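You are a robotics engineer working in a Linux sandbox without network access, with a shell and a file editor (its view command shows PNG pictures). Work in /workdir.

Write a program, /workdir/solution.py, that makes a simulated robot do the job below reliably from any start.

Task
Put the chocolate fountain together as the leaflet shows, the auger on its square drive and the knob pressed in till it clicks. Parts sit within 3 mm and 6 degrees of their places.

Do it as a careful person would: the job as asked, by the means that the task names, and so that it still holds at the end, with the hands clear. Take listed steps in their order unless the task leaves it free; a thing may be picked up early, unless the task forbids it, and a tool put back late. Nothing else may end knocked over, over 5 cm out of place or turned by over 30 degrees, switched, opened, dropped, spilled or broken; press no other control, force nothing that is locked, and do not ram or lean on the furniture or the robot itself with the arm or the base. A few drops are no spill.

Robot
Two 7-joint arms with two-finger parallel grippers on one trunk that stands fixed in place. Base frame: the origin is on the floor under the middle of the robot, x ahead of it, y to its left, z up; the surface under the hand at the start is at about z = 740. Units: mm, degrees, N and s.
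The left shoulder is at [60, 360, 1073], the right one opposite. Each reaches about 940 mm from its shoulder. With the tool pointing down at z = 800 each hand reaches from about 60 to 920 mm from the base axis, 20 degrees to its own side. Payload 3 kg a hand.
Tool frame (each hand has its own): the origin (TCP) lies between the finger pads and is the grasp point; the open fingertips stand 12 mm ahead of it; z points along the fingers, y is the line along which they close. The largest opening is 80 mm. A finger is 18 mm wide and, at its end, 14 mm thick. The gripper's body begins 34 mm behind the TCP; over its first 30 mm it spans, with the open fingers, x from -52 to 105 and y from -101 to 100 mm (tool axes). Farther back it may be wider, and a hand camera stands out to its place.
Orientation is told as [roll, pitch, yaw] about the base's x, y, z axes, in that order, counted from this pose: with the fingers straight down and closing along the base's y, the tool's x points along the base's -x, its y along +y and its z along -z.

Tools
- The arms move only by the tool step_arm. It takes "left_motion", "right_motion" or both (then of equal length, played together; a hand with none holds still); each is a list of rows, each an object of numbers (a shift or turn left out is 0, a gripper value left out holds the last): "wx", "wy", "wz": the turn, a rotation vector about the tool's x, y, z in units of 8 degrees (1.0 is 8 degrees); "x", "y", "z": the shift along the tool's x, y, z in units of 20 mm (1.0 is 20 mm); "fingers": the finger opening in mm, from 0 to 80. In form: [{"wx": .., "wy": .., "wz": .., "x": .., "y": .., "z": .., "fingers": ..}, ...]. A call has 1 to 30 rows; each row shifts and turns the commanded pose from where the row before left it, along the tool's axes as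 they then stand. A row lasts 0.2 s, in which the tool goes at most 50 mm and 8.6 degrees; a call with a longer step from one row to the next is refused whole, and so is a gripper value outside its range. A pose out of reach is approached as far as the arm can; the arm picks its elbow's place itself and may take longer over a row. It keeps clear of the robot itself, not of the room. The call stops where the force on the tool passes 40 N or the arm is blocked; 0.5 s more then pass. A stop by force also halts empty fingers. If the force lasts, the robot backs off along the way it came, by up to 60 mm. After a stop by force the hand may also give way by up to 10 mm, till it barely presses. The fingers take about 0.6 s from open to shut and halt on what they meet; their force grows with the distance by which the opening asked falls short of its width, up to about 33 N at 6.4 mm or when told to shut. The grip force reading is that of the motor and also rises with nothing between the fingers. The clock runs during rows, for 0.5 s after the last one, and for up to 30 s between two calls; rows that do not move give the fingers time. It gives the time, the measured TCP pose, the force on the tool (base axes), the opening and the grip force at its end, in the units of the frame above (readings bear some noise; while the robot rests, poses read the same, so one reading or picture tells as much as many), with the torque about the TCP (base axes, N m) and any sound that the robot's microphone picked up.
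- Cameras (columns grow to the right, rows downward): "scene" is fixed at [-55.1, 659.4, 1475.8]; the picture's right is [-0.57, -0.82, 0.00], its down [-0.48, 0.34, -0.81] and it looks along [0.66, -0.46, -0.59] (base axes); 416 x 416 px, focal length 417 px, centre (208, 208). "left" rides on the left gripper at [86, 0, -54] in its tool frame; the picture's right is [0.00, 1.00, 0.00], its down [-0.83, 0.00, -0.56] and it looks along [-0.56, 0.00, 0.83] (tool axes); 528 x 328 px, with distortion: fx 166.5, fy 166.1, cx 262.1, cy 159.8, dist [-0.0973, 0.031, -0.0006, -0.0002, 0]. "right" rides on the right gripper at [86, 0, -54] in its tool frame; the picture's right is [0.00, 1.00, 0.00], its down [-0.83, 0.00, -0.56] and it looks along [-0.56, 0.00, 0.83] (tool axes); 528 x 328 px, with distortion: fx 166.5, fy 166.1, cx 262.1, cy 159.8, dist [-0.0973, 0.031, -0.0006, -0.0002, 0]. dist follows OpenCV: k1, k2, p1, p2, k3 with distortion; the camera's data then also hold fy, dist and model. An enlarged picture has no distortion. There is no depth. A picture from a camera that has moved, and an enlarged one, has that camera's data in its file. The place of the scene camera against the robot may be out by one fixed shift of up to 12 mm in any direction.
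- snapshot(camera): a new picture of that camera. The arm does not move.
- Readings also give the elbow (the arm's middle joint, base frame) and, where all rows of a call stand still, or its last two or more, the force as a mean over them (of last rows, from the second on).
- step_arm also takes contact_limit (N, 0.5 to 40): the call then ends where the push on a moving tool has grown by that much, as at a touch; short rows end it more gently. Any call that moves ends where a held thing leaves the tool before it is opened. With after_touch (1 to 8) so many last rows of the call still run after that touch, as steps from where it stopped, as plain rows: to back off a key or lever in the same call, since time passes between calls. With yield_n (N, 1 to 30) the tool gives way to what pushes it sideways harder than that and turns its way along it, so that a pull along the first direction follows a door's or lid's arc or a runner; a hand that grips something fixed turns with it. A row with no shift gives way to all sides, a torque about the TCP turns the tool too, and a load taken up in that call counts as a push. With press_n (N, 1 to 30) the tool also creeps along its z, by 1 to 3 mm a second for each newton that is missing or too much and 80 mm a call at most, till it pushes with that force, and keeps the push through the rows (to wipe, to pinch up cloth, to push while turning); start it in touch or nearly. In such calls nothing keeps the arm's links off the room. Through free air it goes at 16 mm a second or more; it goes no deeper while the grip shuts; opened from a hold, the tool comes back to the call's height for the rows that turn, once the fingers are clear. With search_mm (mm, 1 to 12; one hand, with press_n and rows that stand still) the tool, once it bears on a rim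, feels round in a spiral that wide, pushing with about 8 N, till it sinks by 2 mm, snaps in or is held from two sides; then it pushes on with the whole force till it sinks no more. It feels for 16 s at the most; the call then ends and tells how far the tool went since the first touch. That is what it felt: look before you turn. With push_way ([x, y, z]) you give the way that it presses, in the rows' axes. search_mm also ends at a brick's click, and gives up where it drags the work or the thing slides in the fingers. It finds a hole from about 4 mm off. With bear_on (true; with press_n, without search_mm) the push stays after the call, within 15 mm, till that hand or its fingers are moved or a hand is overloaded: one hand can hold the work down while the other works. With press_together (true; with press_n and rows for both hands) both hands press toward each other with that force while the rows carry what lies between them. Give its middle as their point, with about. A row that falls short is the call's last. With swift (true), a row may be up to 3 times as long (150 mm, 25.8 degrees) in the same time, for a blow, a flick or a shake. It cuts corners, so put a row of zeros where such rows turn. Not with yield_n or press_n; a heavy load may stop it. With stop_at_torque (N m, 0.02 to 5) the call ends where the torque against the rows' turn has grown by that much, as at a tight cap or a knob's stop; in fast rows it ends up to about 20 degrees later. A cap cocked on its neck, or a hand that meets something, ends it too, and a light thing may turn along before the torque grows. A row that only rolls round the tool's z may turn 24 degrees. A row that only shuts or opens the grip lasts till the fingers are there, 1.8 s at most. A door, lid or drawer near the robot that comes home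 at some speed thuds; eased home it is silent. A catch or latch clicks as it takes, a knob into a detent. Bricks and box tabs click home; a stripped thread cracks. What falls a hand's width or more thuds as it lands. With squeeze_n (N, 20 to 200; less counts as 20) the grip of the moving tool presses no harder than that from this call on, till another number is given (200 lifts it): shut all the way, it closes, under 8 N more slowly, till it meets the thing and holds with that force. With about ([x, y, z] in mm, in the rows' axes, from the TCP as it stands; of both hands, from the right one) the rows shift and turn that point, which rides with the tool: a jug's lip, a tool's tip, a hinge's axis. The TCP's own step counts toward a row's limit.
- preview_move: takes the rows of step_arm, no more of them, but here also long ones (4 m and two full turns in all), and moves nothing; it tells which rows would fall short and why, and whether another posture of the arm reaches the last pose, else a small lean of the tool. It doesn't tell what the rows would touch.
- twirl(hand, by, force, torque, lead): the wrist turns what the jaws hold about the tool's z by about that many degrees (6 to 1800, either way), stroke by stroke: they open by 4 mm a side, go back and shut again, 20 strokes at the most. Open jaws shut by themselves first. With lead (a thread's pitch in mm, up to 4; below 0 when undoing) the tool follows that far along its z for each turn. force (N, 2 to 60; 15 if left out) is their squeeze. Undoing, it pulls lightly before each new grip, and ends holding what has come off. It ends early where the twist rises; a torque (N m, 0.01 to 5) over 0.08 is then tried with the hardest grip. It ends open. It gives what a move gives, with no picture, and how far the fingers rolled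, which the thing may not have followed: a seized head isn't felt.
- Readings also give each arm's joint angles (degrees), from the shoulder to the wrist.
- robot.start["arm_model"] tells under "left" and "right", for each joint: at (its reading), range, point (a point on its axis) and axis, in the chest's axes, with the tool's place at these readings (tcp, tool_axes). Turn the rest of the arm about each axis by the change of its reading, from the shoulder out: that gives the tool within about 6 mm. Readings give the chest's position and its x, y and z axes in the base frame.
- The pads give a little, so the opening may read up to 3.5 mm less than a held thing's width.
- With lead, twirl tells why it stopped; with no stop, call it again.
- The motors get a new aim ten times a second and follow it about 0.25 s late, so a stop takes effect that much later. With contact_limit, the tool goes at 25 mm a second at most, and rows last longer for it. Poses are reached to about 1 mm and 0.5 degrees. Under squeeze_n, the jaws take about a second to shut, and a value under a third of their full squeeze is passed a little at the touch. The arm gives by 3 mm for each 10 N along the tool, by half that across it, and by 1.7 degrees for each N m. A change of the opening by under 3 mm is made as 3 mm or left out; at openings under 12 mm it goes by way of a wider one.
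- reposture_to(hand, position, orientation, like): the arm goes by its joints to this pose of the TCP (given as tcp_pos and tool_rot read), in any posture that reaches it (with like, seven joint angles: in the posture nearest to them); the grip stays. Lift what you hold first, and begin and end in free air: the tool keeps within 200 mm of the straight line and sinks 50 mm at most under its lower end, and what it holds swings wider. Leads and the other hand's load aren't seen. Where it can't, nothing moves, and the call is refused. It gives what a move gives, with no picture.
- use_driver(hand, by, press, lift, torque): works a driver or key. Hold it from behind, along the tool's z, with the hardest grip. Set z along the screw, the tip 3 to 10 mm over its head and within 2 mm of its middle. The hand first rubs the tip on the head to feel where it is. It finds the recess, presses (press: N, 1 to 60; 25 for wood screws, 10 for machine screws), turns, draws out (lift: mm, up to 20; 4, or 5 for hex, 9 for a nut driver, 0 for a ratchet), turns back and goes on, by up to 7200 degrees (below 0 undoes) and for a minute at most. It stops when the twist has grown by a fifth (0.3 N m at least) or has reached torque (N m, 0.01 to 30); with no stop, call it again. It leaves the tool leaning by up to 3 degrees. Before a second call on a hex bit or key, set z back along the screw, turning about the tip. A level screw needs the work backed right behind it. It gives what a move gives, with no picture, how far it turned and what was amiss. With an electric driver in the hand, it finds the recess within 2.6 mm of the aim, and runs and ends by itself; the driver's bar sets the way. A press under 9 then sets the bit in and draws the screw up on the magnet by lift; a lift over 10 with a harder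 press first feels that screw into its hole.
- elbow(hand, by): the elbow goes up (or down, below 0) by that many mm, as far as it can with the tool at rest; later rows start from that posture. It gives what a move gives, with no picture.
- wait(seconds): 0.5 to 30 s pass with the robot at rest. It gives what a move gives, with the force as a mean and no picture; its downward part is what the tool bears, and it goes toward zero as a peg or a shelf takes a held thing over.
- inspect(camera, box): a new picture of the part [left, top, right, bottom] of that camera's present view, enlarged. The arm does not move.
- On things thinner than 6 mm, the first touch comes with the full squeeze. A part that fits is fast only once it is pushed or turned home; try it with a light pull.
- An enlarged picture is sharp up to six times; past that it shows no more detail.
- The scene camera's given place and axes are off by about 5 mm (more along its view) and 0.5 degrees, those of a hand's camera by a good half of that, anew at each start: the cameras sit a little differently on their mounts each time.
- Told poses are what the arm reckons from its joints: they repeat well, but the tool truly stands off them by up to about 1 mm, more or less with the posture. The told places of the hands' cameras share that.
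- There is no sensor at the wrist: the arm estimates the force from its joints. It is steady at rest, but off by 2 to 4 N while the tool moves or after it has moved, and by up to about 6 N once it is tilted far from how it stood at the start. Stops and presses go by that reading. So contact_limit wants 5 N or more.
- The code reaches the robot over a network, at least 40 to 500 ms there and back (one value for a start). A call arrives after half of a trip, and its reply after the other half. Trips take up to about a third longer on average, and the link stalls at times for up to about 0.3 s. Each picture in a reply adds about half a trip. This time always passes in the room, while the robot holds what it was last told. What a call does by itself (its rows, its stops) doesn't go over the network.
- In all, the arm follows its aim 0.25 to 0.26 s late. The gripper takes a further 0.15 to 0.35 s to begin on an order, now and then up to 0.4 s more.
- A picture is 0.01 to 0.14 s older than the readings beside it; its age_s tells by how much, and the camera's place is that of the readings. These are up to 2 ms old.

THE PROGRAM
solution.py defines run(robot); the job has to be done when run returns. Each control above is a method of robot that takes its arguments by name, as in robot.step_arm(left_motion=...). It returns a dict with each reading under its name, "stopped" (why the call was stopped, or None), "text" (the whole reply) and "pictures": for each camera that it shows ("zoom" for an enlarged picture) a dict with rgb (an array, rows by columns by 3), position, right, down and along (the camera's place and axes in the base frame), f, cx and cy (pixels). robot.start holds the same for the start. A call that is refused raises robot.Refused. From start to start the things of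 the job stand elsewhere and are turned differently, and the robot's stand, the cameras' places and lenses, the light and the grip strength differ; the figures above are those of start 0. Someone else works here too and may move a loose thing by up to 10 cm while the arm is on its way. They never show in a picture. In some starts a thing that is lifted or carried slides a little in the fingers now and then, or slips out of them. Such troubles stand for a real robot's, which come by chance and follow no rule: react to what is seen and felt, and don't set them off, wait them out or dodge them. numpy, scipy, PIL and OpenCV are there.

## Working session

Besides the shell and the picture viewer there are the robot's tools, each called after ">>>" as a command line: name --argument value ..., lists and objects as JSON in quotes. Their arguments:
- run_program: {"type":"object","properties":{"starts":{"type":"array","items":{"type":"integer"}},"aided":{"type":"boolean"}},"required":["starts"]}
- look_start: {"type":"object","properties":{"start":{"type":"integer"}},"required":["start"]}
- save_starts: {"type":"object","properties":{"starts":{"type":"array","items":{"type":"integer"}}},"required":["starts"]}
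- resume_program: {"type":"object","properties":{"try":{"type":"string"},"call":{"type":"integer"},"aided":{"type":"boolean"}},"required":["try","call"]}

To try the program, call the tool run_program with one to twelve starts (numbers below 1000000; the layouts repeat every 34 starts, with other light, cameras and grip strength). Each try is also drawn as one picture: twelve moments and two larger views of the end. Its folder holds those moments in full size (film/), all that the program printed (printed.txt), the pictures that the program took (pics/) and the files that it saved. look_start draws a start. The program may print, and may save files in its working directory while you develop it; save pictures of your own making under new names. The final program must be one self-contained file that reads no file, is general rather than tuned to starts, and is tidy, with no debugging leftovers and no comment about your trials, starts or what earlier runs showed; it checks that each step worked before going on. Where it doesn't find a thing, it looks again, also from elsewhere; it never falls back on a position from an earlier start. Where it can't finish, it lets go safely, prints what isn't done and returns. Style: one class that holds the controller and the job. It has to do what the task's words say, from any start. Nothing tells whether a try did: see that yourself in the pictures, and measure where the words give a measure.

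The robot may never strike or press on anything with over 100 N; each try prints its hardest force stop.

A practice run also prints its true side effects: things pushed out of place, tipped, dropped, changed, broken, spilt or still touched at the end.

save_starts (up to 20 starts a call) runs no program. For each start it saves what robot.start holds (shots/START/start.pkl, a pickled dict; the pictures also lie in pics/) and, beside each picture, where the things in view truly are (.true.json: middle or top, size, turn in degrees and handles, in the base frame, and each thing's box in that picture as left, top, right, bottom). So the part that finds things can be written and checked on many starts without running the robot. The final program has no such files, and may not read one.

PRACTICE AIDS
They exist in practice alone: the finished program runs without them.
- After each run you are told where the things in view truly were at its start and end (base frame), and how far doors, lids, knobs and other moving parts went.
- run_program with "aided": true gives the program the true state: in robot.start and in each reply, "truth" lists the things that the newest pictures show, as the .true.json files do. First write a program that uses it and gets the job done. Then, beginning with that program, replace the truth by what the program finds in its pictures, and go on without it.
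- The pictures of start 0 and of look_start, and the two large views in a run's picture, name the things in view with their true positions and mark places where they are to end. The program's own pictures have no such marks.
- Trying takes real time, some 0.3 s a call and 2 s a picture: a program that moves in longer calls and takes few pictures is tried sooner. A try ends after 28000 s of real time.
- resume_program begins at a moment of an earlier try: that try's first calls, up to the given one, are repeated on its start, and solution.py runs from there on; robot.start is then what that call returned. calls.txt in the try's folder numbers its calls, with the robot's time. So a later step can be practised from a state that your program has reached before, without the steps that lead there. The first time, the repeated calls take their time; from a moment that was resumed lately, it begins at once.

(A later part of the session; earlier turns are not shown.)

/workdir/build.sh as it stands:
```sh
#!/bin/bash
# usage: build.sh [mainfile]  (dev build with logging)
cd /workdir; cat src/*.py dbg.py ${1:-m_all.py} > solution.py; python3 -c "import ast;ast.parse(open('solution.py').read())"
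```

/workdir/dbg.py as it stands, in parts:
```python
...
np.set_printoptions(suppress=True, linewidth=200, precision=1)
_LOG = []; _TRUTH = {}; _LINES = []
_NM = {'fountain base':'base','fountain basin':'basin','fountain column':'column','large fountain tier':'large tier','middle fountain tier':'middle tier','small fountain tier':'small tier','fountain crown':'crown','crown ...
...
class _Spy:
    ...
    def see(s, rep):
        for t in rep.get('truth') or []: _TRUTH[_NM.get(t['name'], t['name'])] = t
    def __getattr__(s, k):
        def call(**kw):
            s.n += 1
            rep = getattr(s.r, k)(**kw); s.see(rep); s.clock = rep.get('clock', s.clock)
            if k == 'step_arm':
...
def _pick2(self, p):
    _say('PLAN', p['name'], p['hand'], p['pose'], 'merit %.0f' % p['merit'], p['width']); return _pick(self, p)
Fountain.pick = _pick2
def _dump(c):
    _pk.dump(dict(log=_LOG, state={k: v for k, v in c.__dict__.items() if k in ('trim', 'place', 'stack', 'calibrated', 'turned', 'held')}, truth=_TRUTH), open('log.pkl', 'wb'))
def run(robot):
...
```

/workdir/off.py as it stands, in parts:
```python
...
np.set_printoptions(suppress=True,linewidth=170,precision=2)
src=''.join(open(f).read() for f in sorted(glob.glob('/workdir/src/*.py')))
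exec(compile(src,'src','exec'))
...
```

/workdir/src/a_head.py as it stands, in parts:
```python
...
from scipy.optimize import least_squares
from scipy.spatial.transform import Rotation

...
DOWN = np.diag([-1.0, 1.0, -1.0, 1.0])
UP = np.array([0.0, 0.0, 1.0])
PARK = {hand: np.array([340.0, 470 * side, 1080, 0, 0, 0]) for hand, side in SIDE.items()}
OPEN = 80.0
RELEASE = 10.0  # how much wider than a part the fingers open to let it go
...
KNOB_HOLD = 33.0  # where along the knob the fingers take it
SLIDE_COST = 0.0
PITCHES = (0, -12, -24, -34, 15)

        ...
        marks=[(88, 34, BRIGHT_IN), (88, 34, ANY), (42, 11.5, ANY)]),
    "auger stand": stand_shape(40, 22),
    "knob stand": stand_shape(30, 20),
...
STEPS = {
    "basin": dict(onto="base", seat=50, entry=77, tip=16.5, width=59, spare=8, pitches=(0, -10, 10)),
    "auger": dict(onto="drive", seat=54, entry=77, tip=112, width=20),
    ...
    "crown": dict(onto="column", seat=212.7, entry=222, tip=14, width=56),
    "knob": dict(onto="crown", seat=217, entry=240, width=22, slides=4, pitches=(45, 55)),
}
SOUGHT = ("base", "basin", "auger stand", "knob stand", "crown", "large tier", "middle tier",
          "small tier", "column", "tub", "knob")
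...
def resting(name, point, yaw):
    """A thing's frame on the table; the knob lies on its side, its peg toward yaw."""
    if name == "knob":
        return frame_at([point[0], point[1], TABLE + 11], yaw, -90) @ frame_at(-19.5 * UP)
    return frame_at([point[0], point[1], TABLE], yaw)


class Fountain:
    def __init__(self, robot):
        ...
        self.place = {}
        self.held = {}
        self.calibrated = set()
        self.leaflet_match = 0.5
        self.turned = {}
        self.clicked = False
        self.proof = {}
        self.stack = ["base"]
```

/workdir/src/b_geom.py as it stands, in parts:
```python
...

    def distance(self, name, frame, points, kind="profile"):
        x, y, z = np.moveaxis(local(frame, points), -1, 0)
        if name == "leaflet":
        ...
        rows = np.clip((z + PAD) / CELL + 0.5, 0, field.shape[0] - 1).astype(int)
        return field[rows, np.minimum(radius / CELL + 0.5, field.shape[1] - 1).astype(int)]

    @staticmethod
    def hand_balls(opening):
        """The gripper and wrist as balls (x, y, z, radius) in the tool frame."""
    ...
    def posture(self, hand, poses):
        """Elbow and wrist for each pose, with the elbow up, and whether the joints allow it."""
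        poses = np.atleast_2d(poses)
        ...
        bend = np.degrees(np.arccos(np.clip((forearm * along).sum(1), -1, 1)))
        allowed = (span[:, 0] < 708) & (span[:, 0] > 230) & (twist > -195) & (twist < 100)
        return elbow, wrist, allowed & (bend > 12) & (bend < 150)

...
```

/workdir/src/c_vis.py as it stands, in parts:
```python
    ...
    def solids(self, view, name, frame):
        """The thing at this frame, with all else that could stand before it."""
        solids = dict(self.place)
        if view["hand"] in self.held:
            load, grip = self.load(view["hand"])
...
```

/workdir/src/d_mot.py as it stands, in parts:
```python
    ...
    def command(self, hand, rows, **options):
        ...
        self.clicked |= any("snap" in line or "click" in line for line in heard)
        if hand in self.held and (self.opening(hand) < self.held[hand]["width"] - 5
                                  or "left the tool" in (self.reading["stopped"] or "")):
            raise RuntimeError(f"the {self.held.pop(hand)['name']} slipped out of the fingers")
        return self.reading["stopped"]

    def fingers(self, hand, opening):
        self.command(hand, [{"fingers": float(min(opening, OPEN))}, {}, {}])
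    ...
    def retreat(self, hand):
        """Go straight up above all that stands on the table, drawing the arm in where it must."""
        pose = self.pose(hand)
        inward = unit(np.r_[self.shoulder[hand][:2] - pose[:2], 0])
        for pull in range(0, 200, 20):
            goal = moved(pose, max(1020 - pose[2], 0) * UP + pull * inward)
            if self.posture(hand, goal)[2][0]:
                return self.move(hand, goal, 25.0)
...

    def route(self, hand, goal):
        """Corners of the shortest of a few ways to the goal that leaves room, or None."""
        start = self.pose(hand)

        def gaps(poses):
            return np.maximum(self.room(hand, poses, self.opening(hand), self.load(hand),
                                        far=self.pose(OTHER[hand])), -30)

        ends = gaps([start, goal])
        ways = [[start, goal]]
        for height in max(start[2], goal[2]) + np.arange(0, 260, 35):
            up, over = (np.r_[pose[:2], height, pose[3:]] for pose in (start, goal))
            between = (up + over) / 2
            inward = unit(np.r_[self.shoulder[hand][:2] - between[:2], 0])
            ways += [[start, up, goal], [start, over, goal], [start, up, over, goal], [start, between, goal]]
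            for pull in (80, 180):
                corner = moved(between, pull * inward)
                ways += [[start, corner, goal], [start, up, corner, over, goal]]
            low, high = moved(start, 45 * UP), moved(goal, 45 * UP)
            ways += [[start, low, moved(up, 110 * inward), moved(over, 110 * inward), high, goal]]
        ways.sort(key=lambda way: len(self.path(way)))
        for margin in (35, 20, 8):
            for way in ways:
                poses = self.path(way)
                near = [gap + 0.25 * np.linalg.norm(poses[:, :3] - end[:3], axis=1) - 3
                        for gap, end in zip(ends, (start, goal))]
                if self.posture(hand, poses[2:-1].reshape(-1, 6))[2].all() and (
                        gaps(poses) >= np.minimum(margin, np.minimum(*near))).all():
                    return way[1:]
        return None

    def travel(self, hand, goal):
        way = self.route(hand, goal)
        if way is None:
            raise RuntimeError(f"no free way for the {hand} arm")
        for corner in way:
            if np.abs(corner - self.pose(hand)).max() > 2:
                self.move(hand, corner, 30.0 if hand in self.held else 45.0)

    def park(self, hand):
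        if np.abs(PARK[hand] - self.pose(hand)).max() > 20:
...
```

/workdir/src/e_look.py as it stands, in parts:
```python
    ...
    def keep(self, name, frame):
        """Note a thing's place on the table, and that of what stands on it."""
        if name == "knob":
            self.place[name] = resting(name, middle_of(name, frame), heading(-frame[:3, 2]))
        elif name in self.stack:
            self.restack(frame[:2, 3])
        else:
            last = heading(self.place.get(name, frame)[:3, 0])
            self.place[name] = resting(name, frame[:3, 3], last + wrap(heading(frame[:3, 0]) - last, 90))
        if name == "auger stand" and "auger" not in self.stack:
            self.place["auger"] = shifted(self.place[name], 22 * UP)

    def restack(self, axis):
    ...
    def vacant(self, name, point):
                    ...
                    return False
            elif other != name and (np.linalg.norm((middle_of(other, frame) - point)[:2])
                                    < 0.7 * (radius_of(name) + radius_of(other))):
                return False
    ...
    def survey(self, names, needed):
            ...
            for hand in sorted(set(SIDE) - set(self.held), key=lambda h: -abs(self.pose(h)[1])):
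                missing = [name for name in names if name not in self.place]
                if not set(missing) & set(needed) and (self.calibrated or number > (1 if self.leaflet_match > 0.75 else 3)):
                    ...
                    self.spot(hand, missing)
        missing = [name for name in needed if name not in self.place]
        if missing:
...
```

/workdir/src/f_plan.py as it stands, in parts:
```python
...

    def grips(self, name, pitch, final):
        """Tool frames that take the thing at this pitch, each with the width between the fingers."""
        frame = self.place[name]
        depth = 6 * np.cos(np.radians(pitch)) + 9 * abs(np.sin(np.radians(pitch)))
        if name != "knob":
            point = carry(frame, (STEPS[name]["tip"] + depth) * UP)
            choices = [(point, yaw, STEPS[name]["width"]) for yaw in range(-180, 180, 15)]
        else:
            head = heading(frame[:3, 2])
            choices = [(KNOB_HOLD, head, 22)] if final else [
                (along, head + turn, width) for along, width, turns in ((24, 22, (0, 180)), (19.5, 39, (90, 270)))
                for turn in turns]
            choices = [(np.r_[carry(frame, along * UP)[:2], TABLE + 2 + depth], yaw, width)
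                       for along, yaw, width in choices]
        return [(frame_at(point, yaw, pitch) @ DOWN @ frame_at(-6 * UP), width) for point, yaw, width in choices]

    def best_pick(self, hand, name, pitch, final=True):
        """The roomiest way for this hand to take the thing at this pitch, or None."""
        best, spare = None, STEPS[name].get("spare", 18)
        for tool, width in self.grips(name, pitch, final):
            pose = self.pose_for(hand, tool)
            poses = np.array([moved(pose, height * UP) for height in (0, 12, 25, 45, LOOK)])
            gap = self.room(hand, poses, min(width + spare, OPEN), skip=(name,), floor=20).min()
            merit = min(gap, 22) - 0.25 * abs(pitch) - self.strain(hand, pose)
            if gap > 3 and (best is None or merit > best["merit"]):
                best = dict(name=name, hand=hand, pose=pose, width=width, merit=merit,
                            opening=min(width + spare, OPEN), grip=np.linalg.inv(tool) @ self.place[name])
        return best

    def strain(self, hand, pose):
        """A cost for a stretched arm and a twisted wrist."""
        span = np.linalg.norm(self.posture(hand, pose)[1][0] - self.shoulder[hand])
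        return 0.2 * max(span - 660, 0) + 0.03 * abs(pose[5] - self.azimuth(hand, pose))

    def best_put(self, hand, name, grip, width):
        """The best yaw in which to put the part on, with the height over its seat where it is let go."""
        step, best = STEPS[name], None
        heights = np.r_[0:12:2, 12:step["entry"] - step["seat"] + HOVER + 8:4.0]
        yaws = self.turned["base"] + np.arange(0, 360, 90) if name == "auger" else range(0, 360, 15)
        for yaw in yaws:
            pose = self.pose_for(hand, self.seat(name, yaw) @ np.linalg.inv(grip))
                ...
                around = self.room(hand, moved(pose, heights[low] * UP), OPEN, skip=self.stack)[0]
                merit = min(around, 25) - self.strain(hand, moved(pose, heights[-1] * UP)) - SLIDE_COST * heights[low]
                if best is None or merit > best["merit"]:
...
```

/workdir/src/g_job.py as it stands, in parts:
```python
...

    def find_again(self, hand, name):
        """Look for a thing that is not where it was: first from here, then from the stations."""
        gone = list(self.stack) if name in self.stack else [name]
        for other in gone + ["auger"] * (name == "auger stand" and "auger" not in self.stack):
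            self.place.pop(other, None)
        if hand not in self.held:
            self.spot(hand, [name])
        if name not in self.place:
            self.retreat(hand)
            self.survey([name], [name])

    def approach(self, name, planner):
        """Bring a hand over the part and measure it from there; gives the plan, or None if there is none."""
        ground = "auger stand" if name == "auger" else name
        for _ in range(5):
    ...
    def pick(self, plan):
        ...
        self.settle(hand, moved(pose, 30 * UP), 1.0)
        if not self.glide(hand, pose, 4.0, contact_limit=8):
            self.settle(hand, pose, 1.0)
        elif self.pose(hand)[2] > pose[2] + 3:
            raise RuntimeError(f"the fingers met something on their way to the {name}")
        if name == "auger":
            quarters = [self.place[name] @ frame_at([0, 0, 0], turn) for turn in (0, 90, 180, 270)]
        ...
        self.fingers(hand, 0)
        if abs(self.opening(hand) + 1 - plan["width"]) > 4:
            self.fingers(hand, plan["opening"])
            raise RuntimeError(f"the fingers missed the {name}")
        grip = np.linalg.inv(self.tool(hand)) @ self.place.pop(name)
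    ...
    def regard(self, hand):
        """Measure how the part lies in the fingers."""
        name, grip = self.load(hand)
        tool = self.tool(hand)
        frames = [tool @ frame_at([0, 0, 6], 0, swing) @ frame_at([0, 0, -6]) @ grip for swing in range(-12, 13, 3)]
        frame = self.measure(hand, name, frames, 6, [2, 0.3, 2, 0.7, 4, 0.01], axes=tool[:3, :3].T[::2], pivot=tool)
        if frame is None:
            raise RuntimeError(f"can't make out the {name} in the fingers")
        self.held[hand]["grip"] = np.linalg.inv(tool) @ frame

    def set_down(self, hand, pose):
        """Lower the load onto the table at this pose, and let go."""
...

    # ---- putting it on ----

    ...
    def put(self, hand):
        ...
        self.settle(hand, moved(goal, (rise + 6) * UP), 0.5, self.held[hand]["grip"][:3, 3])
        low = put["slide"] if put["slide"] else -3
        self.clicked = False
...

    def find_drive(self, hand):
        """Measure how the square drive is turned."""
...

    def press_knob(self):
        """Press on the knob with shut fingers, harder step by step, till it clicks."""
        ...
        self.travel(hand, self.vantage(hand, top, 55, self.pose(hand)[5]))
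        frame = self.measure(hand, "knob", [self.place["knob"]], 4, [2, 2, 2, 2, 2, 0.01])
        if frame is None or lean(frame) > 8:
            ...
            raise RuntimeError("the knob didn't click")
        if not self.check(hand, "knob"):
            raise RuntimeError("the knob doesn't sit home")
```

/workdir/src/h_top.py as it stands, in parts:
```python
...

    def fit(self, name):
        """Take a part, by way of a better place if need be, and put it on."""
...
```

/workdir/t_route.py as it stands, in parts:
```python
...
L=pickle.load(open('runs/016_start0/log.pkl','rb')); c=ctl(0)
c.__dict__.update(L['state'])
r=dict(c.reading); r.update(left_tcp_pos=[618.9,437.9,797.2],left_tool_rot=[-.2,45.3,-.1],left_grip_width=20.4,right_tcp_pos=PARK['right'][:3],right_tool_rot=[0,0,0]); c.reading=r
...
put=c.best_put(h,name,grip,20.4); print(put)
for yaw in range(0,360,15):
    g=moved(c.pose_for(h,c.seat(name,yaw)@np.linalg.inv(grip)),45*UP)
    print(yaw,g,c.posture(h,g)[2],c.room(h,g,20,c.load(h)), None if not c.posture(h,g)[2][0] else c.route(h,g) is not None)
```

```bash
cd /workdir && awk '/fit basin/{f=1} /fit auger/{f=0} f' runs/016_start2/log.txt | grep -v '>> park' | cut -c1-165 | tail -32; echo; awk '/PLAN basin/{f=1} /fit auger/{f=0} f' runs/016_start6/log.txt | grep -v '>> park' | cut -c1-165 | head -16
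```

```text
   #69 t95 l n9 [602.1 212.9 768.9] [ -0.1   0.  -15. ] F [ 0.8 -0.2  0.1] w 67.0 {'contact_limit': 8} 
   #70 t96 l n3 [602.  212.8 768.8] [  0.    0.1 -15. ] F [ 0.9 -1.1 -1.1] w 58.6  
   #71 t98 l n6 [601.8 212.7 808.2] [  0.1   0.2 -15. ] F [ 1.4 -1.7 -2.4] w 58.6  
>> put left
  #72 seek basin l q0.90 [602.  212.7 780.3] lean 0.2 yaw 0.0 d [ 0.2 -0.1  0.9] truth d[ 0.  -0.4  0.3] yaw -80.0 tilt 0 0.2s
   #73 t101 l n5 [613.4 145.2 866.9] [ -0.2  -0.2 -30. ] F [ 0.7  1.6 -3.3] w 58.6  
  #74 seek base l q0.88 [534.8   4.  740.1] lean 0.0 yaw 0.1 d [ 0.6 -1.9  0.1] truth d[ 0.8 -2.   0.6] yaw 90.0 tilt 0 0.0s
   #75 t103 l n4 [574.5  74.3 902. ] [ -0.1   0.2 -29.9] F [ 0.5 -0.1 -2.7] w 58.6  
   #76 t105 l n4 [534.2   3.9 866.9] [ -0.1   0.3 -30.2] F [ 0.2 -0.2 -2.9] w 58.6  
  #77 seek basin l q0.90 [534.3   3.5 839.4] lean 0.1 yaw -15.2 d [ 0.  -0.3  0.4] truth d[ 0.4 -0.5  0.4] yaw -96.0 tilt 0 0.2s
   #78 t107 l n3 [534.4   5.1 850.4] [  0.    0.3 -30. ] F [ 0.9  0.7 -1.4] w 58.6  
   #79 t108 l n2 [535.1   4.2 850.6] [  0.    0.3 -30. ] F [ 0.9  0.7 -2.1] w 58.6  
   #80 t111 l n14 [534.3   4.9 823. ] [  0.1   0.5 -29.9] F [-1.   1.8 -2.5] w 58.6 {'contact_limit': 7} STOP stopped in row 12  the force on the tool changed by as 
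   #81 t113 l n4 [534.7   4.7 865.9] [  0.    0.2 -30. ] F [ 3.   1.1 -3.7] w 58.6  
!! put the basin caught 5 mm over its seat
>> fit basin
>> put left
  #82 seek basin l q0.89 [535.2   4.6 838.1] lean 0.9 yaw -15.0 d [ 0.3  0.3 -0.3] truth d[-0.1 -0.4  0.1] yaw -95.0 tilt 1 0.2s
   #83 t116 l n4 [575.3  73.4 902.6] [  0.    0.5 -30. ] F [ 0.7 -0.1 -3.1] w 58.6  
   #84 t117 l n4 [614.7 142.8 866.5] [ -0.2   1.1 -30.1] F [ 0.6 -0.6 -2.3] w 58.6  
  #85 seek base l q0.89 [534.7   5.2 740. ] lean 0.0 yaw 0.1 d [-0.1  1.2  0. ] truth d[ 0.7 -0.8  0.5] yaw 90.0 tilt 0 0.0s
   #86 t119 l n4 [574.4  73.9 902.4] [ -0.2   1.1 -30.1] F [ 0.8  0.7 -1.8] w 58.6  
   #87 t121 l n4 [534.7   5.1 866.6] [ -0.4   0.8 -30. ] F [ 0.4 -0.4 -2.1] w 58.6  
  #88 seek basin l q0.90 [535.1   4.8 838.1] lean 0.3 yaw -15.0 d [ 0.3 -0.1 -0.7] truth d[ 0.1 -0.1  0.1] yaw -95.0 tilt 0 0.1s
   #89 t123 l n3 [534.2   4.7 851.9] [ -0.1   1.3 -30. ] F [ 0.5  0.3 -0.3] w 58.6  
   #90 t124 l n2 [534.3   4.8 851.4] [ -0.1   1.3 -30. ] F [0.9 1.4 0.3] w 58.6  
   #91 t128 l n13 [535.2   5.6 818.6] [ -0.1   1.3 -30. ] F [ 1.1  0.4 -0.9] w 58.6 {'contact_limit': 7} STOP stopped in row 13  the force on the tool changed by as 
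   #92 t129 l n3 [535.2   5.6 819.1] [ -0.1   1.2 -30. ] F [1.7 0.5 0.2] w 70.3  
   #93 t131 l n4 [534.7   5.9 863.1] [ -0.1   1.3 -30. ] F [ 1.7  0.6 -0.5] w 70.6  
   #94 t133 l n3 [534.7   5.8 863. ] [ -0.1   1.3 -30. ] F [ 1.7  0.7 -0.5] w 80.0  
>> check left basin
  #95 seek basin l q0.94 [535.    5.7 790.3] lean 0.0 yaw -15.0 d [0.2 0.4 0.3] truth d[1.  0.7 0.3] yaw -95.0 tilt 0 0.0s

PLAN basin right [585.6 176.5 768.5   0.    0.   45. ] merit 46 59
>> pick
   #59 t74 r n3 [582.6 172.6 835.7] [ 0.1 -0.1 45.1] F [-0.8  0.  -0.8] w 66.9  
   #60 t76 r n4 [586.7 176.3 798.4] [ 0.1 -0.1 45.1] F [ 0.1 -1.4  0.4] w 66.9  
   #61 t77 r n2 [585.3 176.6 798.7] [ 0.1 -0.1 45.1] F [-0.3  0.2  0.2] w 66.9  
   #62 t79 r n9 [585.9 177.1 769.7] [ 0.3 -0.2 45.2] F [-1.6 -0.6  3.1] w 66.9 {'contact_limit': 8} 
   #63 t80 r n2 [585.8 177.1 769.7] [ 0.3 -0.3 45.1] F [-0.3  0.3  2.7] w 66.9  
   #64 t81 r n2 [585.4 176.8 769.6] [ 0.4 -0.4 45. ] F [0.5 2.6 3.8] w 66.9  
   #65 t82 r n2 [585.4 176.8 769.6] [ 0.4 -0.4 45. ] F [-1.4  1.6  6. ] w 66.9  
   #66 t83 r n2 [585.4 176.8 769.6] [ 0.4 -0.4 45. ] F [-2.1  0.7  8.1] w 67.2  
   #67 t85 r n3 [585.4 176.6 768.7] [ 0.2 -0.3 44.8] F [-2.8 -0.9  9. ] w 57.7  
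   #68 t87 r n6 [585.  175.1 803.9] [-0.3 -0.1 45.1] F [-0.1  0.3 -0.1] w 5.3  STOP stopped in row 6 ( the held thing left the tool; the commanded 
!! pick the basin slipped out of the fingers
>> fit basin
   #69 t89 r n3 [585.1 174.9 803.9] [-0.3 -0.1 45.1] F [-0.3  0.4 -0.1] w 79.8  
   #70 t90 r n4 [585.  174.9 848.9] [-0.3 -0.1 45.1] F [ 0.7 -0.7 -0.3] w 79.8  
```

```bash
cd /workdir && python3 - <<'EOF'
def sub(p,a,b,n=1):
    s=open(p).read(); assert s.count(a)>=1,(p,a); open(p,'w').write(s.replace(a,b) if n==0 else s.replace(a,b,n))
def between(p,a,b,new):
    s=open(p).read(); i=s.index(a); j=s.index(b,i) if b else len(s); open(p,'w').write(s[:i]+new+s[j:])
g='src/b_geom.py'
sub(g,'"""Elbow and wrist for each pose, with the elbow up, and whether the joints allow it."""','"""Elbow and wrist for each pose, with the elbow up, and the slack left to the joints\' limits."""')
between(g,"        allowed = (span[:, 0] < 708)","    @staticmethod\n    def path",'''        limits = [0.6 * (708 - span[:, 0]), 0.5 * (span[:, 0] - 230), twist + 195, 100 - twist, bend - 12, 150 - bend]
        return elbow, wrist, np.min(limits, axis=0)

    def arm_balls(self, hand, poses, opening):
        elbow, wrist, slack = self.posture(hand, poses)
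        tool = self.hand_balls(opening)
        centres = carry(tool_frames(poses), tool[:, :3])
        share = np.linspace(0, 1, 9)[None, :, None]
        forearm = wrist[:, None] * (1 - share) + elbow[:, None] * share
        return np.hstack([centres, forearm]), np.r_[tool[:, 3], np.full(9, 68.0)], slack

    def room(self, hand, poses, opening=OPEN, load=None, skip=(), floor=0.0, far=None):
        """The gap that arm and load (name, grip) leave at each pose; the joints' limits count as walls.

        The things in skip are left out, and the gap to the table counts as larger by floor.
        The other hand is at the pose far, or else parked.
        """
        poses = np.atleast_2d(poses)
        centres, radii, slack = self.arm_balls(hand, poses, opening)
        result, within = 3 + 2 * slack, slack > -15
        if not within.any():
            return result
        centres = centres[within]
        far_centres, far_radii, _ = self.arm_balls(OTHER[hand], PARK[OTHER[hand]] if far is None else far, OPEN)
        big, far_big = radii > 15, far_radii > 15
        apart = np.linalg.norm(centres[:, big, None] - far_centres[0, far_big], axis=-1)
        gaps = [result[within], (apart - radii[big, None] - far_radii[far_big]).min((1, 2)) - 25]
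        if load:
            extra = carry(tool_frames(poses[within]), self.skin(*load))
            centres, radii = np.hstack([centres, extra]), np.r_[radii, np.zeros(extra.shape[1])]
        gaps.append((centres[..., 2] - radii).min(1) - TABLE + floor)
        if "leaflet" in self.place:
            gaps.append(self.place["leaflet"][0, 3] + WALL_BEHIND - (centres[..., 0] + radii).max(1))
        gaps += [(self.distance(name, frame, centres, "hull") - radii).min(1)
                 for name, frame in self.place.items() if name not in skip]
        result[within] = np.min(gaps, axis=0)
        return result

''')
m='src/d_mot.py'
sub(m,"if self.posture(hand, goal)[2][0]:","if self.posture(hand, goal)[2][0] > 0:")
between(m,"    def route(self","    def travel(",'''    def route(self, hand, goal):
        """Corners of a short and roomy way to the goal, by way of poses higher up, or None."""
        start = self.pose(hand)
        scale = np.array([1, 1, 1, 3, 3, 3])

        def gaps(poses):
            return self.room(hand, poses, self.opening(hand), self.load(hand), far=self.pose(OTHER[hand]))

        ends, top, nodes = gaps([start, goal]), max(start[2], goal[2]), []
        if ends[1] < 1:
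            return None
        for end in (start, goal, (start + goal) / 2):
            inward = unit(self.shoulder[hand][:2] - end[:2])
            heights = [end[2] + 45, *(top + np.arange(0, 260, 50))]
            nodes += [np.r_[end[:2] + pull * inward, height, tilt * end[3:5], end[5]]
                      for height, pull, tilt in itertools.product(heights, (0, 70, 170), (0, 1))]
        nodes = np.unique(np.round(nodes), axis=0)
        nodes = np.vstack([start, goal, nodes[gaps(nodes) > 8]])
        cost = np.linalg.norm((nodes[:, None] - nodes) * scale, axis=-1) + 80
        tried = set()
        while len(tried) < 400:
            length, before = dijkstra(cost, indices=0, return_predecessors=True)
            if length[1] == np.inf:
                break
            way = [1]
            while way[0]:
                way.insert(0, before[way[0]])
            if tried >= set(zip(way, way[1:])):
                return nodes[way[1:]]
            for leg in set(zip(way, way[1:])) - tried:
                poses = self.path(nodes[list(leg)])
                near = np.min([gap - 3 + 0.25 * np.linalg.norm(poses[:, :3] - end[:3], axis=1)
                               for gap, end in zip(ends, (start, goal))], axis=0)
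                found = gaps(poses)
                blocked = (found < np.minimum(near, 8)).any()
                cost[leg] += np.inf if blocked else 20 * max((np.minimum(near, 35) - found).max(), 0)
                tried.add(leg)
        return None

''')
sub('src/a_head.py',"from scipy.spatial","from scipy.sparse.csgraph import dijkstra\nfrom scipy.spatial")
f='src/f_plan.py'
between(f,"    def grips(","    def best_put(",'''    def grips(self, name, pitch, final):
        """Tool frames that take the thing at this pitch, each with the thing's width and a cost.

        Only a final grip has to serve for putting the thing on.
        """
        frame, step = self.place[name], STEPS[name]
        depth = 6 * np.cos(np.radians(pitch)) + 9 * abs(np.sin(np.radians(pitch)))
        if name != "knob":
            point = carry(frame, (step["tip"] + depth) * UP)
            return [(frame_at(point, yaw, pitch) @ GRIP, step["width"], 0) for yaw in range(-180, 180, 15)]
        choices = [(KNOB_HOLD, 0, 0)] if final else itertools.product((16, 23, 30), range(-180, 180, 15), (0, -8, 8))
        grips, radius, height = [], *np.array(SHAPES[name]["profile"]).T
        for along, skew, roll in choices:
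            sin, cos = np.sin(np.radians(skew)), abs(np.cos(np.radians(skew)))
            sides = np.r_[(height - along) * -sin - radius * cos, (height - along) * -sin + radius * cos]
            width = np.ptp(sides)
            over = 2 + depth + (width / 2 + 19) * abs(np.sin(np.radians(roll)))
            level = frame_at([*carry(frame, along * UP)[:2], TABLE + over], heading(frame[:3, 2]) + skew)
            tool = level @ frame_at([0, sides.min() + width / 2, 0], 0, pitch, roll) @ GRIP
            cost = 0.3 * abs(wrap(skew, 90)) + 3 * abs(sin) + 0.4 * abs(roll) + 0.3 * abs(along - 23)
            grips.append((tool, round(width), 0 if final else cost))
        return grips

    def best_pick(self, hand, name, pitch, final=True):
        """The roomiest way for this hand to take the thing at this pitch, or None."""
        picks = []
        for (tool, width, cost), spare in itertools.product(self.grips(name, pitch, final), STEPS[name].get("spares", [18])):
            pose, opening = self.pose_for(hand, tool), min(width + spare, OPEN)
            gap = self.room(hand, pose, opening, skip=[name], floor=20)[0]
            if gap > 2:
                above = [moved(pose, height * UP) for height in (12, 25, 45, LOOK)]
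                gap = min(gap, self.room(hand, above, opening, skip=[name]).min() + 1, self.room(hand, above[-1])[0])
            if gap > 2:
                merit = min(gap, 0.5 * gap + 11, 22) + 0.3 * spare - 0.25 * abs(pitch) - cost - self.strain(hand, pose)
                picks.append(dict(name=name, hand=hand, pose=pose, width=width, merit=merit, opening=opening,
                                  gap=gap, grip=np.linalg.inv(tool) @ self.place[name]))
        return max(picks, key=lambda pick: pick["merit"], default=None)

    def strain(self, hand, pose):
        """A cost for joints near their limits and a twisted wrist."""
        return 0.35 * max(30 - self.posture(hand, pose)[2][0], 0) + 0.03 * abs(pose[5] - self.azimuth(hand, pose))

''')
sub(f,"min(gap, 0.5 * gap + 11, 22)","min(gap, 22)")
h='src/a_head.py'
sub(h,"spare=8,","spares=[8],"); sub(h,"slides=4, pitches=(45, 55)","slides=4, spares=[18, 9], pitches=(45, 55)")
sub(h,"UP = np.array([0.0, 0.0, 1.0])\n","UP = np.array([0.0, 0.0, 1.0])\nGRIP = np.array([[-1, 0, 0, 0], [0, 1, 0, 0], [0, 0, -1, 6], [0, 0, 0, 1.0]])  # the tool, from its pads' middle\n")
sub(h,'"auger stand": stand_shape(40, 22),','"auger stand": dict(stand_shape(40, 22), hull=[(0, 0), (40, 0), (40, 22), (5, 22), (5, 42), (0, 42)]),')
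EOF
cat > t_shift.py <<'EOF'
from t_plan import *
from multiprocessing import Pool
def one(i):
    c=setup(i); t=time.time()
    for n in list(STEPS)[:-1]: c.stack.append(n)
    c.restack(c.place['base'][:2,3])
    p=c.plan('knob'); s=c.plan_shift('knob') if (p is None or p['gap']<5) else None
    f=lambda p: 'None' if p is None else f"{p['hand'][0]} {p['pose'][3:].round()} w{p['width']} o{p['opening']} gap{p['gap']:.1f} m{p['merit']:.0f}"
    return f"{i} final {f(p)} | shift {f(s)} {time.time()-t:.0f}s"
if __name__=='__main__':
    print(os.cpu_count())
    for r in Pool(os.cpu_count()).map(one,range(25)): print(r)
EOF
OMP_NUM_THREADS=1 timeout 550 python3 t_shift.py
```

```text
2
0 final None | shift l [ 0.  0. 17.] w22 o40 gap15.0 m20 6s
1 final None | shift l [ 0.  0. 54.] w22 o40 gap12.7 m14 4s
2 final None | shift l [  8.   0. -59.] w28 o46 gap15.0 m8 4s
3 final None | shift l [-0. 15. 30.] w32 o50 gap15.9 m5 7s
4 final None | shift l [   0.    0. -102.] w22 o40 gap14.8 m17 6s
5 final None | shift l [  0. -12. -75.] w22 o40 gap15.7 m16 5s
6 final None | shift l [  0.   0. -95.] w40 o58 gap6.0 m-3 3s
7 final None | shift l [0. 0. 2.] w22 o40 gap15.0 m18 6s
8 final l [-0. 45. 84.] w22 o40 gap15.8 m31 | shift None 0s
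9 final None | shift l [  0.   0. -21.] w22 o40 gap15.0 m16 4s
10 final None | shift l [  0.   0. -17.] w22 o40 gap15.0 m18 7s
11 final None | shift l [ 0.  0. 51.] w39 o57 gap15.0 m15 6s
12 final None | shift l [-8.  0.  1.] w22 o40 gap5.5 m3 3s
13 final r [  0.  45. 127.] w22 o40 gap9.5 m15 | shift None 0s
14 final None | shift l [0. 0. 3.] w22 o40 gap15.0 m20 6s
15 final l [   0.   45. -116.] w22 o40 gap11.5 m26 | shift None 0s
16 final None | shift l [   8.  -12. -171.] w22 o40 gap15.4 m9 4s
17 final None | shift l [  0.   0. -19.] w28 o46 gap14.7 m7 4s
18 final None | shift l [ 0.  0. 38.] w22 o40 gap7.5 m10 3s
19 final l [ 0. 45. 69.] w22 o40 gap12.6 m28 | shift None 0s
20 final None | shift l [ 0.  0. 50.] w39 o57 gap10.2 m2 4s
21 final None | shift l [  0.   0. -89.] w39 o57 gap15.0 m6 4s
22 final None | shift l [ 0.  0. 12.] w22 o40 gap15.0 m15 4s
23 final None | shift l [0. 0. 1.] w22 o40 gap15.0 m20 6s
24 final None | shift l [ -8. -24. -96.] w22 o40 gap16.7 m9 5s
```

```bash
cd /workdir && cat > ed.py <<'EOF'
def sub(p,a,b,n=1):
    p='/workdir/src/'+p+'.py' if '.' not in p else p
    s=open(p).read(); assert s.count(a)>=1,(p,a); open(p,'w').write(s.replace(a,b) if n==0 else s.replace(a,b,n))
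def between(p,a,b,new):
    p='/workdir/src/'+p+'.py' if '.' not in p else p
    s=open(p).read(); i=s.index(a); j=s.index(b,i) if b else len(s); open(p,'w').write(s[:i]+new+s[j:])
EOF
python3 - <<'EOF'
from ed import *
# room: floor only for fingers and load; lost things are taken as wider
sub('b_geom',"gaps.append((centres[..., 2] - radii).min(1) - TABLE + floor)","gaps.append((centres[..., 2] - radii + floor * (radii < 8)).min(1) - TABLE)")
sub('b_geom',"The things in skip are left out, and the gap to the table counts as larger by floor.","The things in skip are left out, and fingers and load may come nearer to the table by floor.")
sub('b_geom','''self.distance(name, frame, centres, "hull") - radii).min(1)''','''self.distance(name, frame, centres, "hull", STRAY * self.astray(name)) - radii).min(1)''')
sub('b_geom','def distance(self, name, frame, points, kind="profile"):\n','def distance(self, name, frame, points, kind="profile", spread=0.0):\n        """Signed distance of the points from a thing that is taken as wider by spread."""\n')
sub('b_geom',"np.minimum(radius / CELL + 0.5, field.shape[1] - 1).astype(int)]","np.clip((radius - spread) / CELL + 0.5, 0, field.shape[1] - 1).astype(int)]")
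sub('a_head',"SLIDE_COST = 0.0\n","STRAY = 100.0  # how far a thing may be from where it was last seen\n")
sub('f_plan'," - SLIDE_COST * heights[low]","")
sub('f_plan',"gap = min(gap, self.room(hand, above, opening, skip=[name]).min() + 1, self.room(hand, above[-1])[0])","gap = min(gap, self.room(hand, above, opening, skip=[name], floor=20).min(), self.room(hand, above[-1])[0] + 1)")
sub('a_head',"        self.held = {}\n","        self.lost = set(SOUGHT)\n        self.held = {}\n")
sub('a_head','"basin": dict(onto="base", seat=50, entry=77, tip=16.5,','"basin": dict(onto="base", seat=50, entry=77, tip=17.3,')
sub('c_vis',"        solids = dict(self.place)\n","        solids = {other: at for other, at in self.place.items() if other in self.stack or not self.astray(other)}\n        if name in self.stack:\n            solids.update({other: shifted(solids[other], (frame - solids[name])[:3, 3] * [1, 1, 0]) for other in self.stack})\n")
# finding
sub('e_look','''        """Note a thing's place on the table, and that of what stands on it."""\n''','''        """Note a thing's place on the table, and that of what stands on it."""\n        self.lost -= set(self.stack) if name in self.stack else {name}\n''')
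sub('e_look','''        if name == "knob":
            self.place[name] = resting(name, middle_of(name, frame), heading(-frame[:3, 2]))
        elif name in self.stack:
            self.restack(frame[:2, 3])
        else:
''','''        if name in self.stack:
            self.restack(frame[:2, 3])
        elif name == "knob":
            self.place[name] = resting(name, middle_of(name, frame), heading(-frame[:3, 2]))
        else:
''')
sub('e_look','''        if name == "auger stand" and "auger" not in self.stack:
            self.place["auger"] = shifted(self.place[name], 22 * UP)
''','''        if "auger" in name and "auger" not in self.stack and "auger" not in [held["name"] for held in self.held.values()]:
            self.place["auger"] = shifted(self.place["auger stand"], 22 * UP)

    def astray(self, name):
        """Whether the thing, or what it stands on, has to be found again."""
        return bool(self.lost & set(self.stack if name in self.stack else [name, GROUND.get(name)]))
''')
sub('a_head','SOUGHT = (','GROUND = {"auger": "auger stand"}\nSOUGHT = (')
sub('e_look','''            elif other != name and (np.linalg.norm(''','''            elif other != name and not self.astray(other) and (np.linalg.norm(''')
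sub('e_look','''                                    < 0.7 * (radius_of(name) + radius_of(other))):''','''                                                               < 0.7 * (radius_of(name) + radius_of(other))):''')
sub('e_look',"missing = [name for name in names if name not in self.place]","missing = [name for name in names if name in self.lost]")
sub('e_look',"missing = [name for name in needed if name not in self.place]","missing = [name for name in needed if name in self.lost]")
# motion
between('d_mot',"        if hand in self.held and (self.opening","        return self.reading[\"stopped\"]",'''        if hand in self.held and (self.opening(hand) < self.held[hand]["width"] - 5
                                  or "left the tool" in (self.reading["stopped"] or "")):
            name = self.let_go(hand)
            self.lost.add(name)
            raise RuntimeError(f"the {name} slipped out of the fingers")
''')
sub('d_mot','''    def fingers(self''','''    def let_go(self, hand):
        """Note the load as resting under the hand; gives its name."""
        held = self.held.pop(hand)
        self.keep(held["name"], self.tool(hand) @ held["grip"])
        return held["name"]

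    def fingers(self''')
sub('d_mot','''        pose = self.pose(hand)
        inward = unit(np.r_[self.shoulder[hand][:2] - pose[:2], 0])
        for pull in range(0, 200, 20):
            goal = moved(pose, max(1020 - pose[2], 0) * UP + pull * inward)''','''        pose = self.pose(hand)
        lowest = carry(self.tool(hand), self.skin(*self.load(hand)))[:, 2].min() if hand in self.held else pose[2]
        inward = unit(np.r_[self.shoulder[hand][:2] - pose[:2], 0])
        for pull in range(0, 200, 20):
            goal = moved(pose, max(1020 - lowest, 0) * UP + pull * inward)''')
between('g_job',"    def find_again(","    def approach(",'''    def find_again(self, hand, name):
        """Look for a thing that is not where it was: first from here, then from the stations."""
        self.lost.add(name)
        if hand not in self.held:
            self.spot(hand, [name])
        if name in self.lost:
            self.retreat(hand)
            if hand in self.held:
                self.park(hand)
            self.survey([name], [name])

''')
sub('g_job','ground = "auger stand" if name == "auger" else name','ground = GROUND.get(name, name)')
sub('g_job','''        if not self.glide(hand, pose, 4.0, contact_limit=8):
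            self.settle(hand, pose, 1.0)
        elif self.pose(hand)[2] > pose[2] + 3:
            raise RuntimeError(f"the fingers met something on their way to the {name}")
''','''        touched = self.glide(hand, pose, 4.0, contact_limit=8)
        if self.pose(hand)[2] > pose[2] + 3:
            self.rise(hand, 30)
            raise RuntimeError(f"the fingers met something on their way to the {name}")
        if not touched:
            self.settle(hand, np.r_[pose[:2], self.pose(hand)[2], pose[3:]], 1.0)
''')
sub('g_job','''        if abs(self.opening(hand) + 1 - plan["width"]) > 4:
            self.fingers(hand, plan["opening"])
''','''        if not plan["narrowest"] - 5 < self.opening(hand) < plan["width"] + 3:
            self.fingers(hand, plan["opening"])
            self.rise(hand, 30)
''')
sub('f_plan','''picks.append(dict(name=name, hand=hand, pose=pose, width=width, merit=merit, opening=opening,
                                  gap=gap, grip''','''picks.append(dict(name=name, hand=hand, pose=pose, width=width, narrowest=STEPS[name]["width"],
                                  merit=merit, opening=opening, gap=gap, grip''')
between('g_job',"    def set_down(","    # ---- putting",'''    def set_down(self, hand):
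        """Lower the load onto a free spot of the table, or the auger onto its stand, and let go."""
        name, width = self.held[hand]["name"], self.held[hand]["width"]
        pose = self.free_spot(hand)
        self.travel(hand, moved(pose, 50 * UP))
        self.settle(hand, moved(pose, 26 * UP), 0.6 if name in GROUND else 2.0)
        self.glide(hand, moved(pose, -8 * UP), 3.0, contact_limit=6)
        self.let_go(hand)
        self.fingers(hand, width + RELEASE)
        self.rise(hand, LOOK)

''')
sub('f_plan','''        name, grip = self.load(hand)
        spots =''','''        name, grip = self.load(hand)
        if name in GROUND:
            stand = shifted(self.place[GROUND[name]], 22 * UP)
            poses = [self.pose_for(hand, stand @ frame_at([0, 0, 0], turn) @ np.linalg.inv(grip)) for turn in range(0, 360, 90)]
            return poses[int(np.argmax(self.room(hand, poses)))]
        spots =''')
sub('g_job','''            self.retreat(hand)
            self.find_again(hand, [other for other in self.stack if "marks" in SHAPES[other]][-1])
''','''            self.find_again(hand, "basin" if "basin" in self.stack else "base")
''')
between('g_job',"        low = put[\"slide\"] if","    def find_drive(",'''        self.clicked = False
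        self.lower(hand, put["slide"])
        self.turned[name] = heading((self.tool(hand) @ self.held.pop(hand)["grip"])[:3, 0])
        self.stack.append(name)
        self.restack(self.place["base"][:2, 3])
        self.fingers(hand, width + RELEASE + 2)
        self.rise(hand, 45)
        self.fingers(hand, OPEN)

    def lower(self, hand, slide):
        """Lower the load till it is home, or slide mm over it; where it catches, feel for the way in."""
        name = self.held[hand]["name"]
        for feel in (False, True):
            if feel:
                way = [float(v) for v in -self.tool(hand)[2, :3]]
                self.command(hand, [{}, {}], press_n=8, search_mm=4, push_way=way)
            if self.height(hand) > slide + 3:
                self.glide(hand, moved(self.pose(hand), ((slide or -3) - self.height(hand)) * UP), 3.0, contact_limit=7)
            short = self.height(hand)
            if short < slide + 3:
                return
        self.rise(hand, STEPS[name]["entry"] - STEPS[name]["seat"] + HOVER - short)
        raise RuntimeError(f"the {name} caught {short:.0f} mm over its seat")

    def sight(self, hand, name):
        """The frame of a part on the fountain, seen from here or else from other sides, or None."""
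        seat = self.seat(name, self.turned.get(name, 0))
        top = carry(seat, max(z for _, z in SHAPES[name]["profile"]) * UP)
        for turn in (None, -50, 50):
            if turn:
                self.travel(hand, self.vantage(hand, top, 70, self.azimuth(hand, top) + turn))
            for height in (0, 6):
                frame = self.measure(hand, name, [shifted(seat, height * UP)], 4, [2, 2, 3, 2, 2, 0.01])
                if frame is not None:
                    return frame
        return None

    def check(self, hand, name):
        """Make sure that the part sits home; if it doesn't, it counts as not put on."""
        frame = self.sight(hand, name)
        if frame is None or np.linalg.norm((frame - self.place[name])[:3, 3]) > 3 or lean(frame) > 4:
            raise RuntimeError(f"the {name} doesn't sit home")

''')
between('g_job',"    def press_knob(","        frame = self.measure(hand, \"knob\"",'''    def press_knob(self, hand):
        """Press on the knob with shut fingers, harder step by step, till it clicks."""
        top = carry(self.place["knob"], 39 * UP)
        self.travel(hand, self.vantage(hand, top, 55, self.pose(hand)[5]))
''')
sub('g_job','''        if not self.check(hand, "knob"):
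            raise RuntimeError("the knob doesn't sit home")
''','')
between('h_top',"    def fit(",None,'''    def active(self):
        """The hand that holds something, or else the one that is at work."""
        return max(SIDE, key=lambda hand: (hand in self.held, np.abs(self.pose(hand) - PARK[hand]).max()))

    def fetch(self, name):
        """Take a part by a grip that serves to put it on, by way of a better place if need be."""
        if self.astray(name):
            hand = self.active()
            self.fingers(hand, OPEN)
            self.rise(hand, 45)
            self.lost.discard(name)
            self.find_again(hand, GROUND.get(name, name))
        plan = self.approach(name, self.plan)
        if plan is None:
            plan = self.approach(name, self.plan_shift)
            if plan is None:
                raise RuntimeError(f"no room to take the {name}")
            self.pick(plan)
            self.set_down(plan["hand"])
            plan = self.approach(name, self.plan)
            if plan is None:
                raise RuntimeError(f"no grip brings the {name} onto the fountain")
        self.pick(plan)

    def fit(self, name):
        """One step of the leaflet, taken up from wherever an earlier attempt left it."""
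        if self.held:
            held = self.held[self.active()]
            held["failures"] = held.get("failures", 0) + 1
            if held["failures"] > 1:
                self.set_down(self.active())
        if name not in self.stack:
            if not self.held:
                self.fetch(name)
            self.put(self.active())
        if name == "knob" and not self.clicked:
            self.press_knob(self.active())
        self.check(self.active(), name)

    def attempt(self, step, *arguments, times=7):
        """Run a step till it works; gives whether it did."""
        for _ in range(times):
            try:
                step(*arguments)
                return True
            except (RuntimeError, self.robot.Refused) as trouble:
                print(f"Trouble: {trouble}")
        return False

    def withdraw(self, hand):
        """Set down what the hand still holds, and take it out of the way."""
        if hand in self.held:
            self.set_down(hand)
        if self.route(hand, PARK[hand]) is None:
            self.retreat(hand)
        self.park(hand)

    def build(self):
        left = list(STEPS)
        if self.attempt(self.prepare, times=3):
            while left and self.attempt(self.fit, left[0]):
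                left.pop(0)
        for hand in (self.active(), OTHER[self.active()]):
            self.attempt(self.withdraw, hand, times=3)
        print("Not done: " + ", ".join(left) + " not in place." if left else "The fountain is put together.")
''')
sub('dbg.py',"        for t in rep.get('truth') or []: _TRUTH[_NM.get(t['name'], t['name'])] = t","""        for t in rep.get('truth') or []:
            n = _NM.get(t['name'], t['name']); o = _TRUTH.get(n); _TRUTH[n] = t
            if o and n not in _TAKEN and np.linalg.norm(np.subtract(o['centre'], t['centre'])) > 3:
                _say('MOVED', n, o['centre'], '->', t['centre'], 'last seen at call', o.get('n'), 'now', s.n); print('MOVED', n, 'call', s.n)
            t['n'] = s.n""")
sub('dbg.py',"_LOG = [];","_TAKEN = set(); _LOG = [];")
sub('dbg.py',"'merit %.0f' % p['merit'], p['width']); return _pick(self, p)","'merit %.0f gap %.0f' % (p['merit'], p['gap']), p['width'])\n    try: return _pick(self, p)\n    finally: _TAKEN.add(p['name'])")
sub('dbg.py',"('trim', 'place', 'stack', 'calibrated', 'turned', 'held')","('trim', 'place', 'stack', 'calibrated', 'turned', 'held', 'lost')")
EOF
grep -n "_wrap(_n)\|'centre'" dbg.py | head; ./build.sh && python3 - <<'EOF'
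import sys; sys.argv=['x']
exec(open('/workdir/t_route.py').read().replace("range(0,360,15)","(150,90,180)").replace("c.route(h,g) is not None","c.route(h,g)").replace("c.__dict__.update(L['state'])","c.__dict__.update(L['state']); c.lost=set()"))
EOF
```

```text
15:            if o and n not in _TAKEN and np.linalg.norm(np.subtract(o['centre'], t['centre'])) > 3:
16:                _say('MOVED', n, o['centre'], '->', t['centre'], 'last seen at call', o.get('n'), 'now', s.n); print('MOVED', n, 'call', s.n)
40:    if hasattr(Fountain, _n): _wrap(_n)
47:    if tr: ex = f"truth d{m - np.array(tr['centre'])} yaw {tr.get('yaw')} tilt {tr.get('tilt')}"
{'yaw': 90, 'slide': np.float64(0.0), 'merit': np.float64(23.102691930100285)}
150 [ 606.04   78.31 1040.03   -0.23  -43.03  -30.06] [5.14] [13.27] None
90 [ 611.36   81.27 1040.03   -0.23  -43.03  -90.06] [40.9] [29.94] [[ 611.     81.   1085.     -0.    -43.    -90.  ]
 [ 611.36   81.27 1040.03   -0.23  -43.03  -90.06]]
180 [ 605.17   75.28 1040.03   -0.23  -43.03   -0.06] [7.05] [17.11] [[ 543.    108.   1085.     -0.     -0.     -0.  ]
 [ 605.17   75.28 1040.03   -0.23  -43.03   -0.06]]
```

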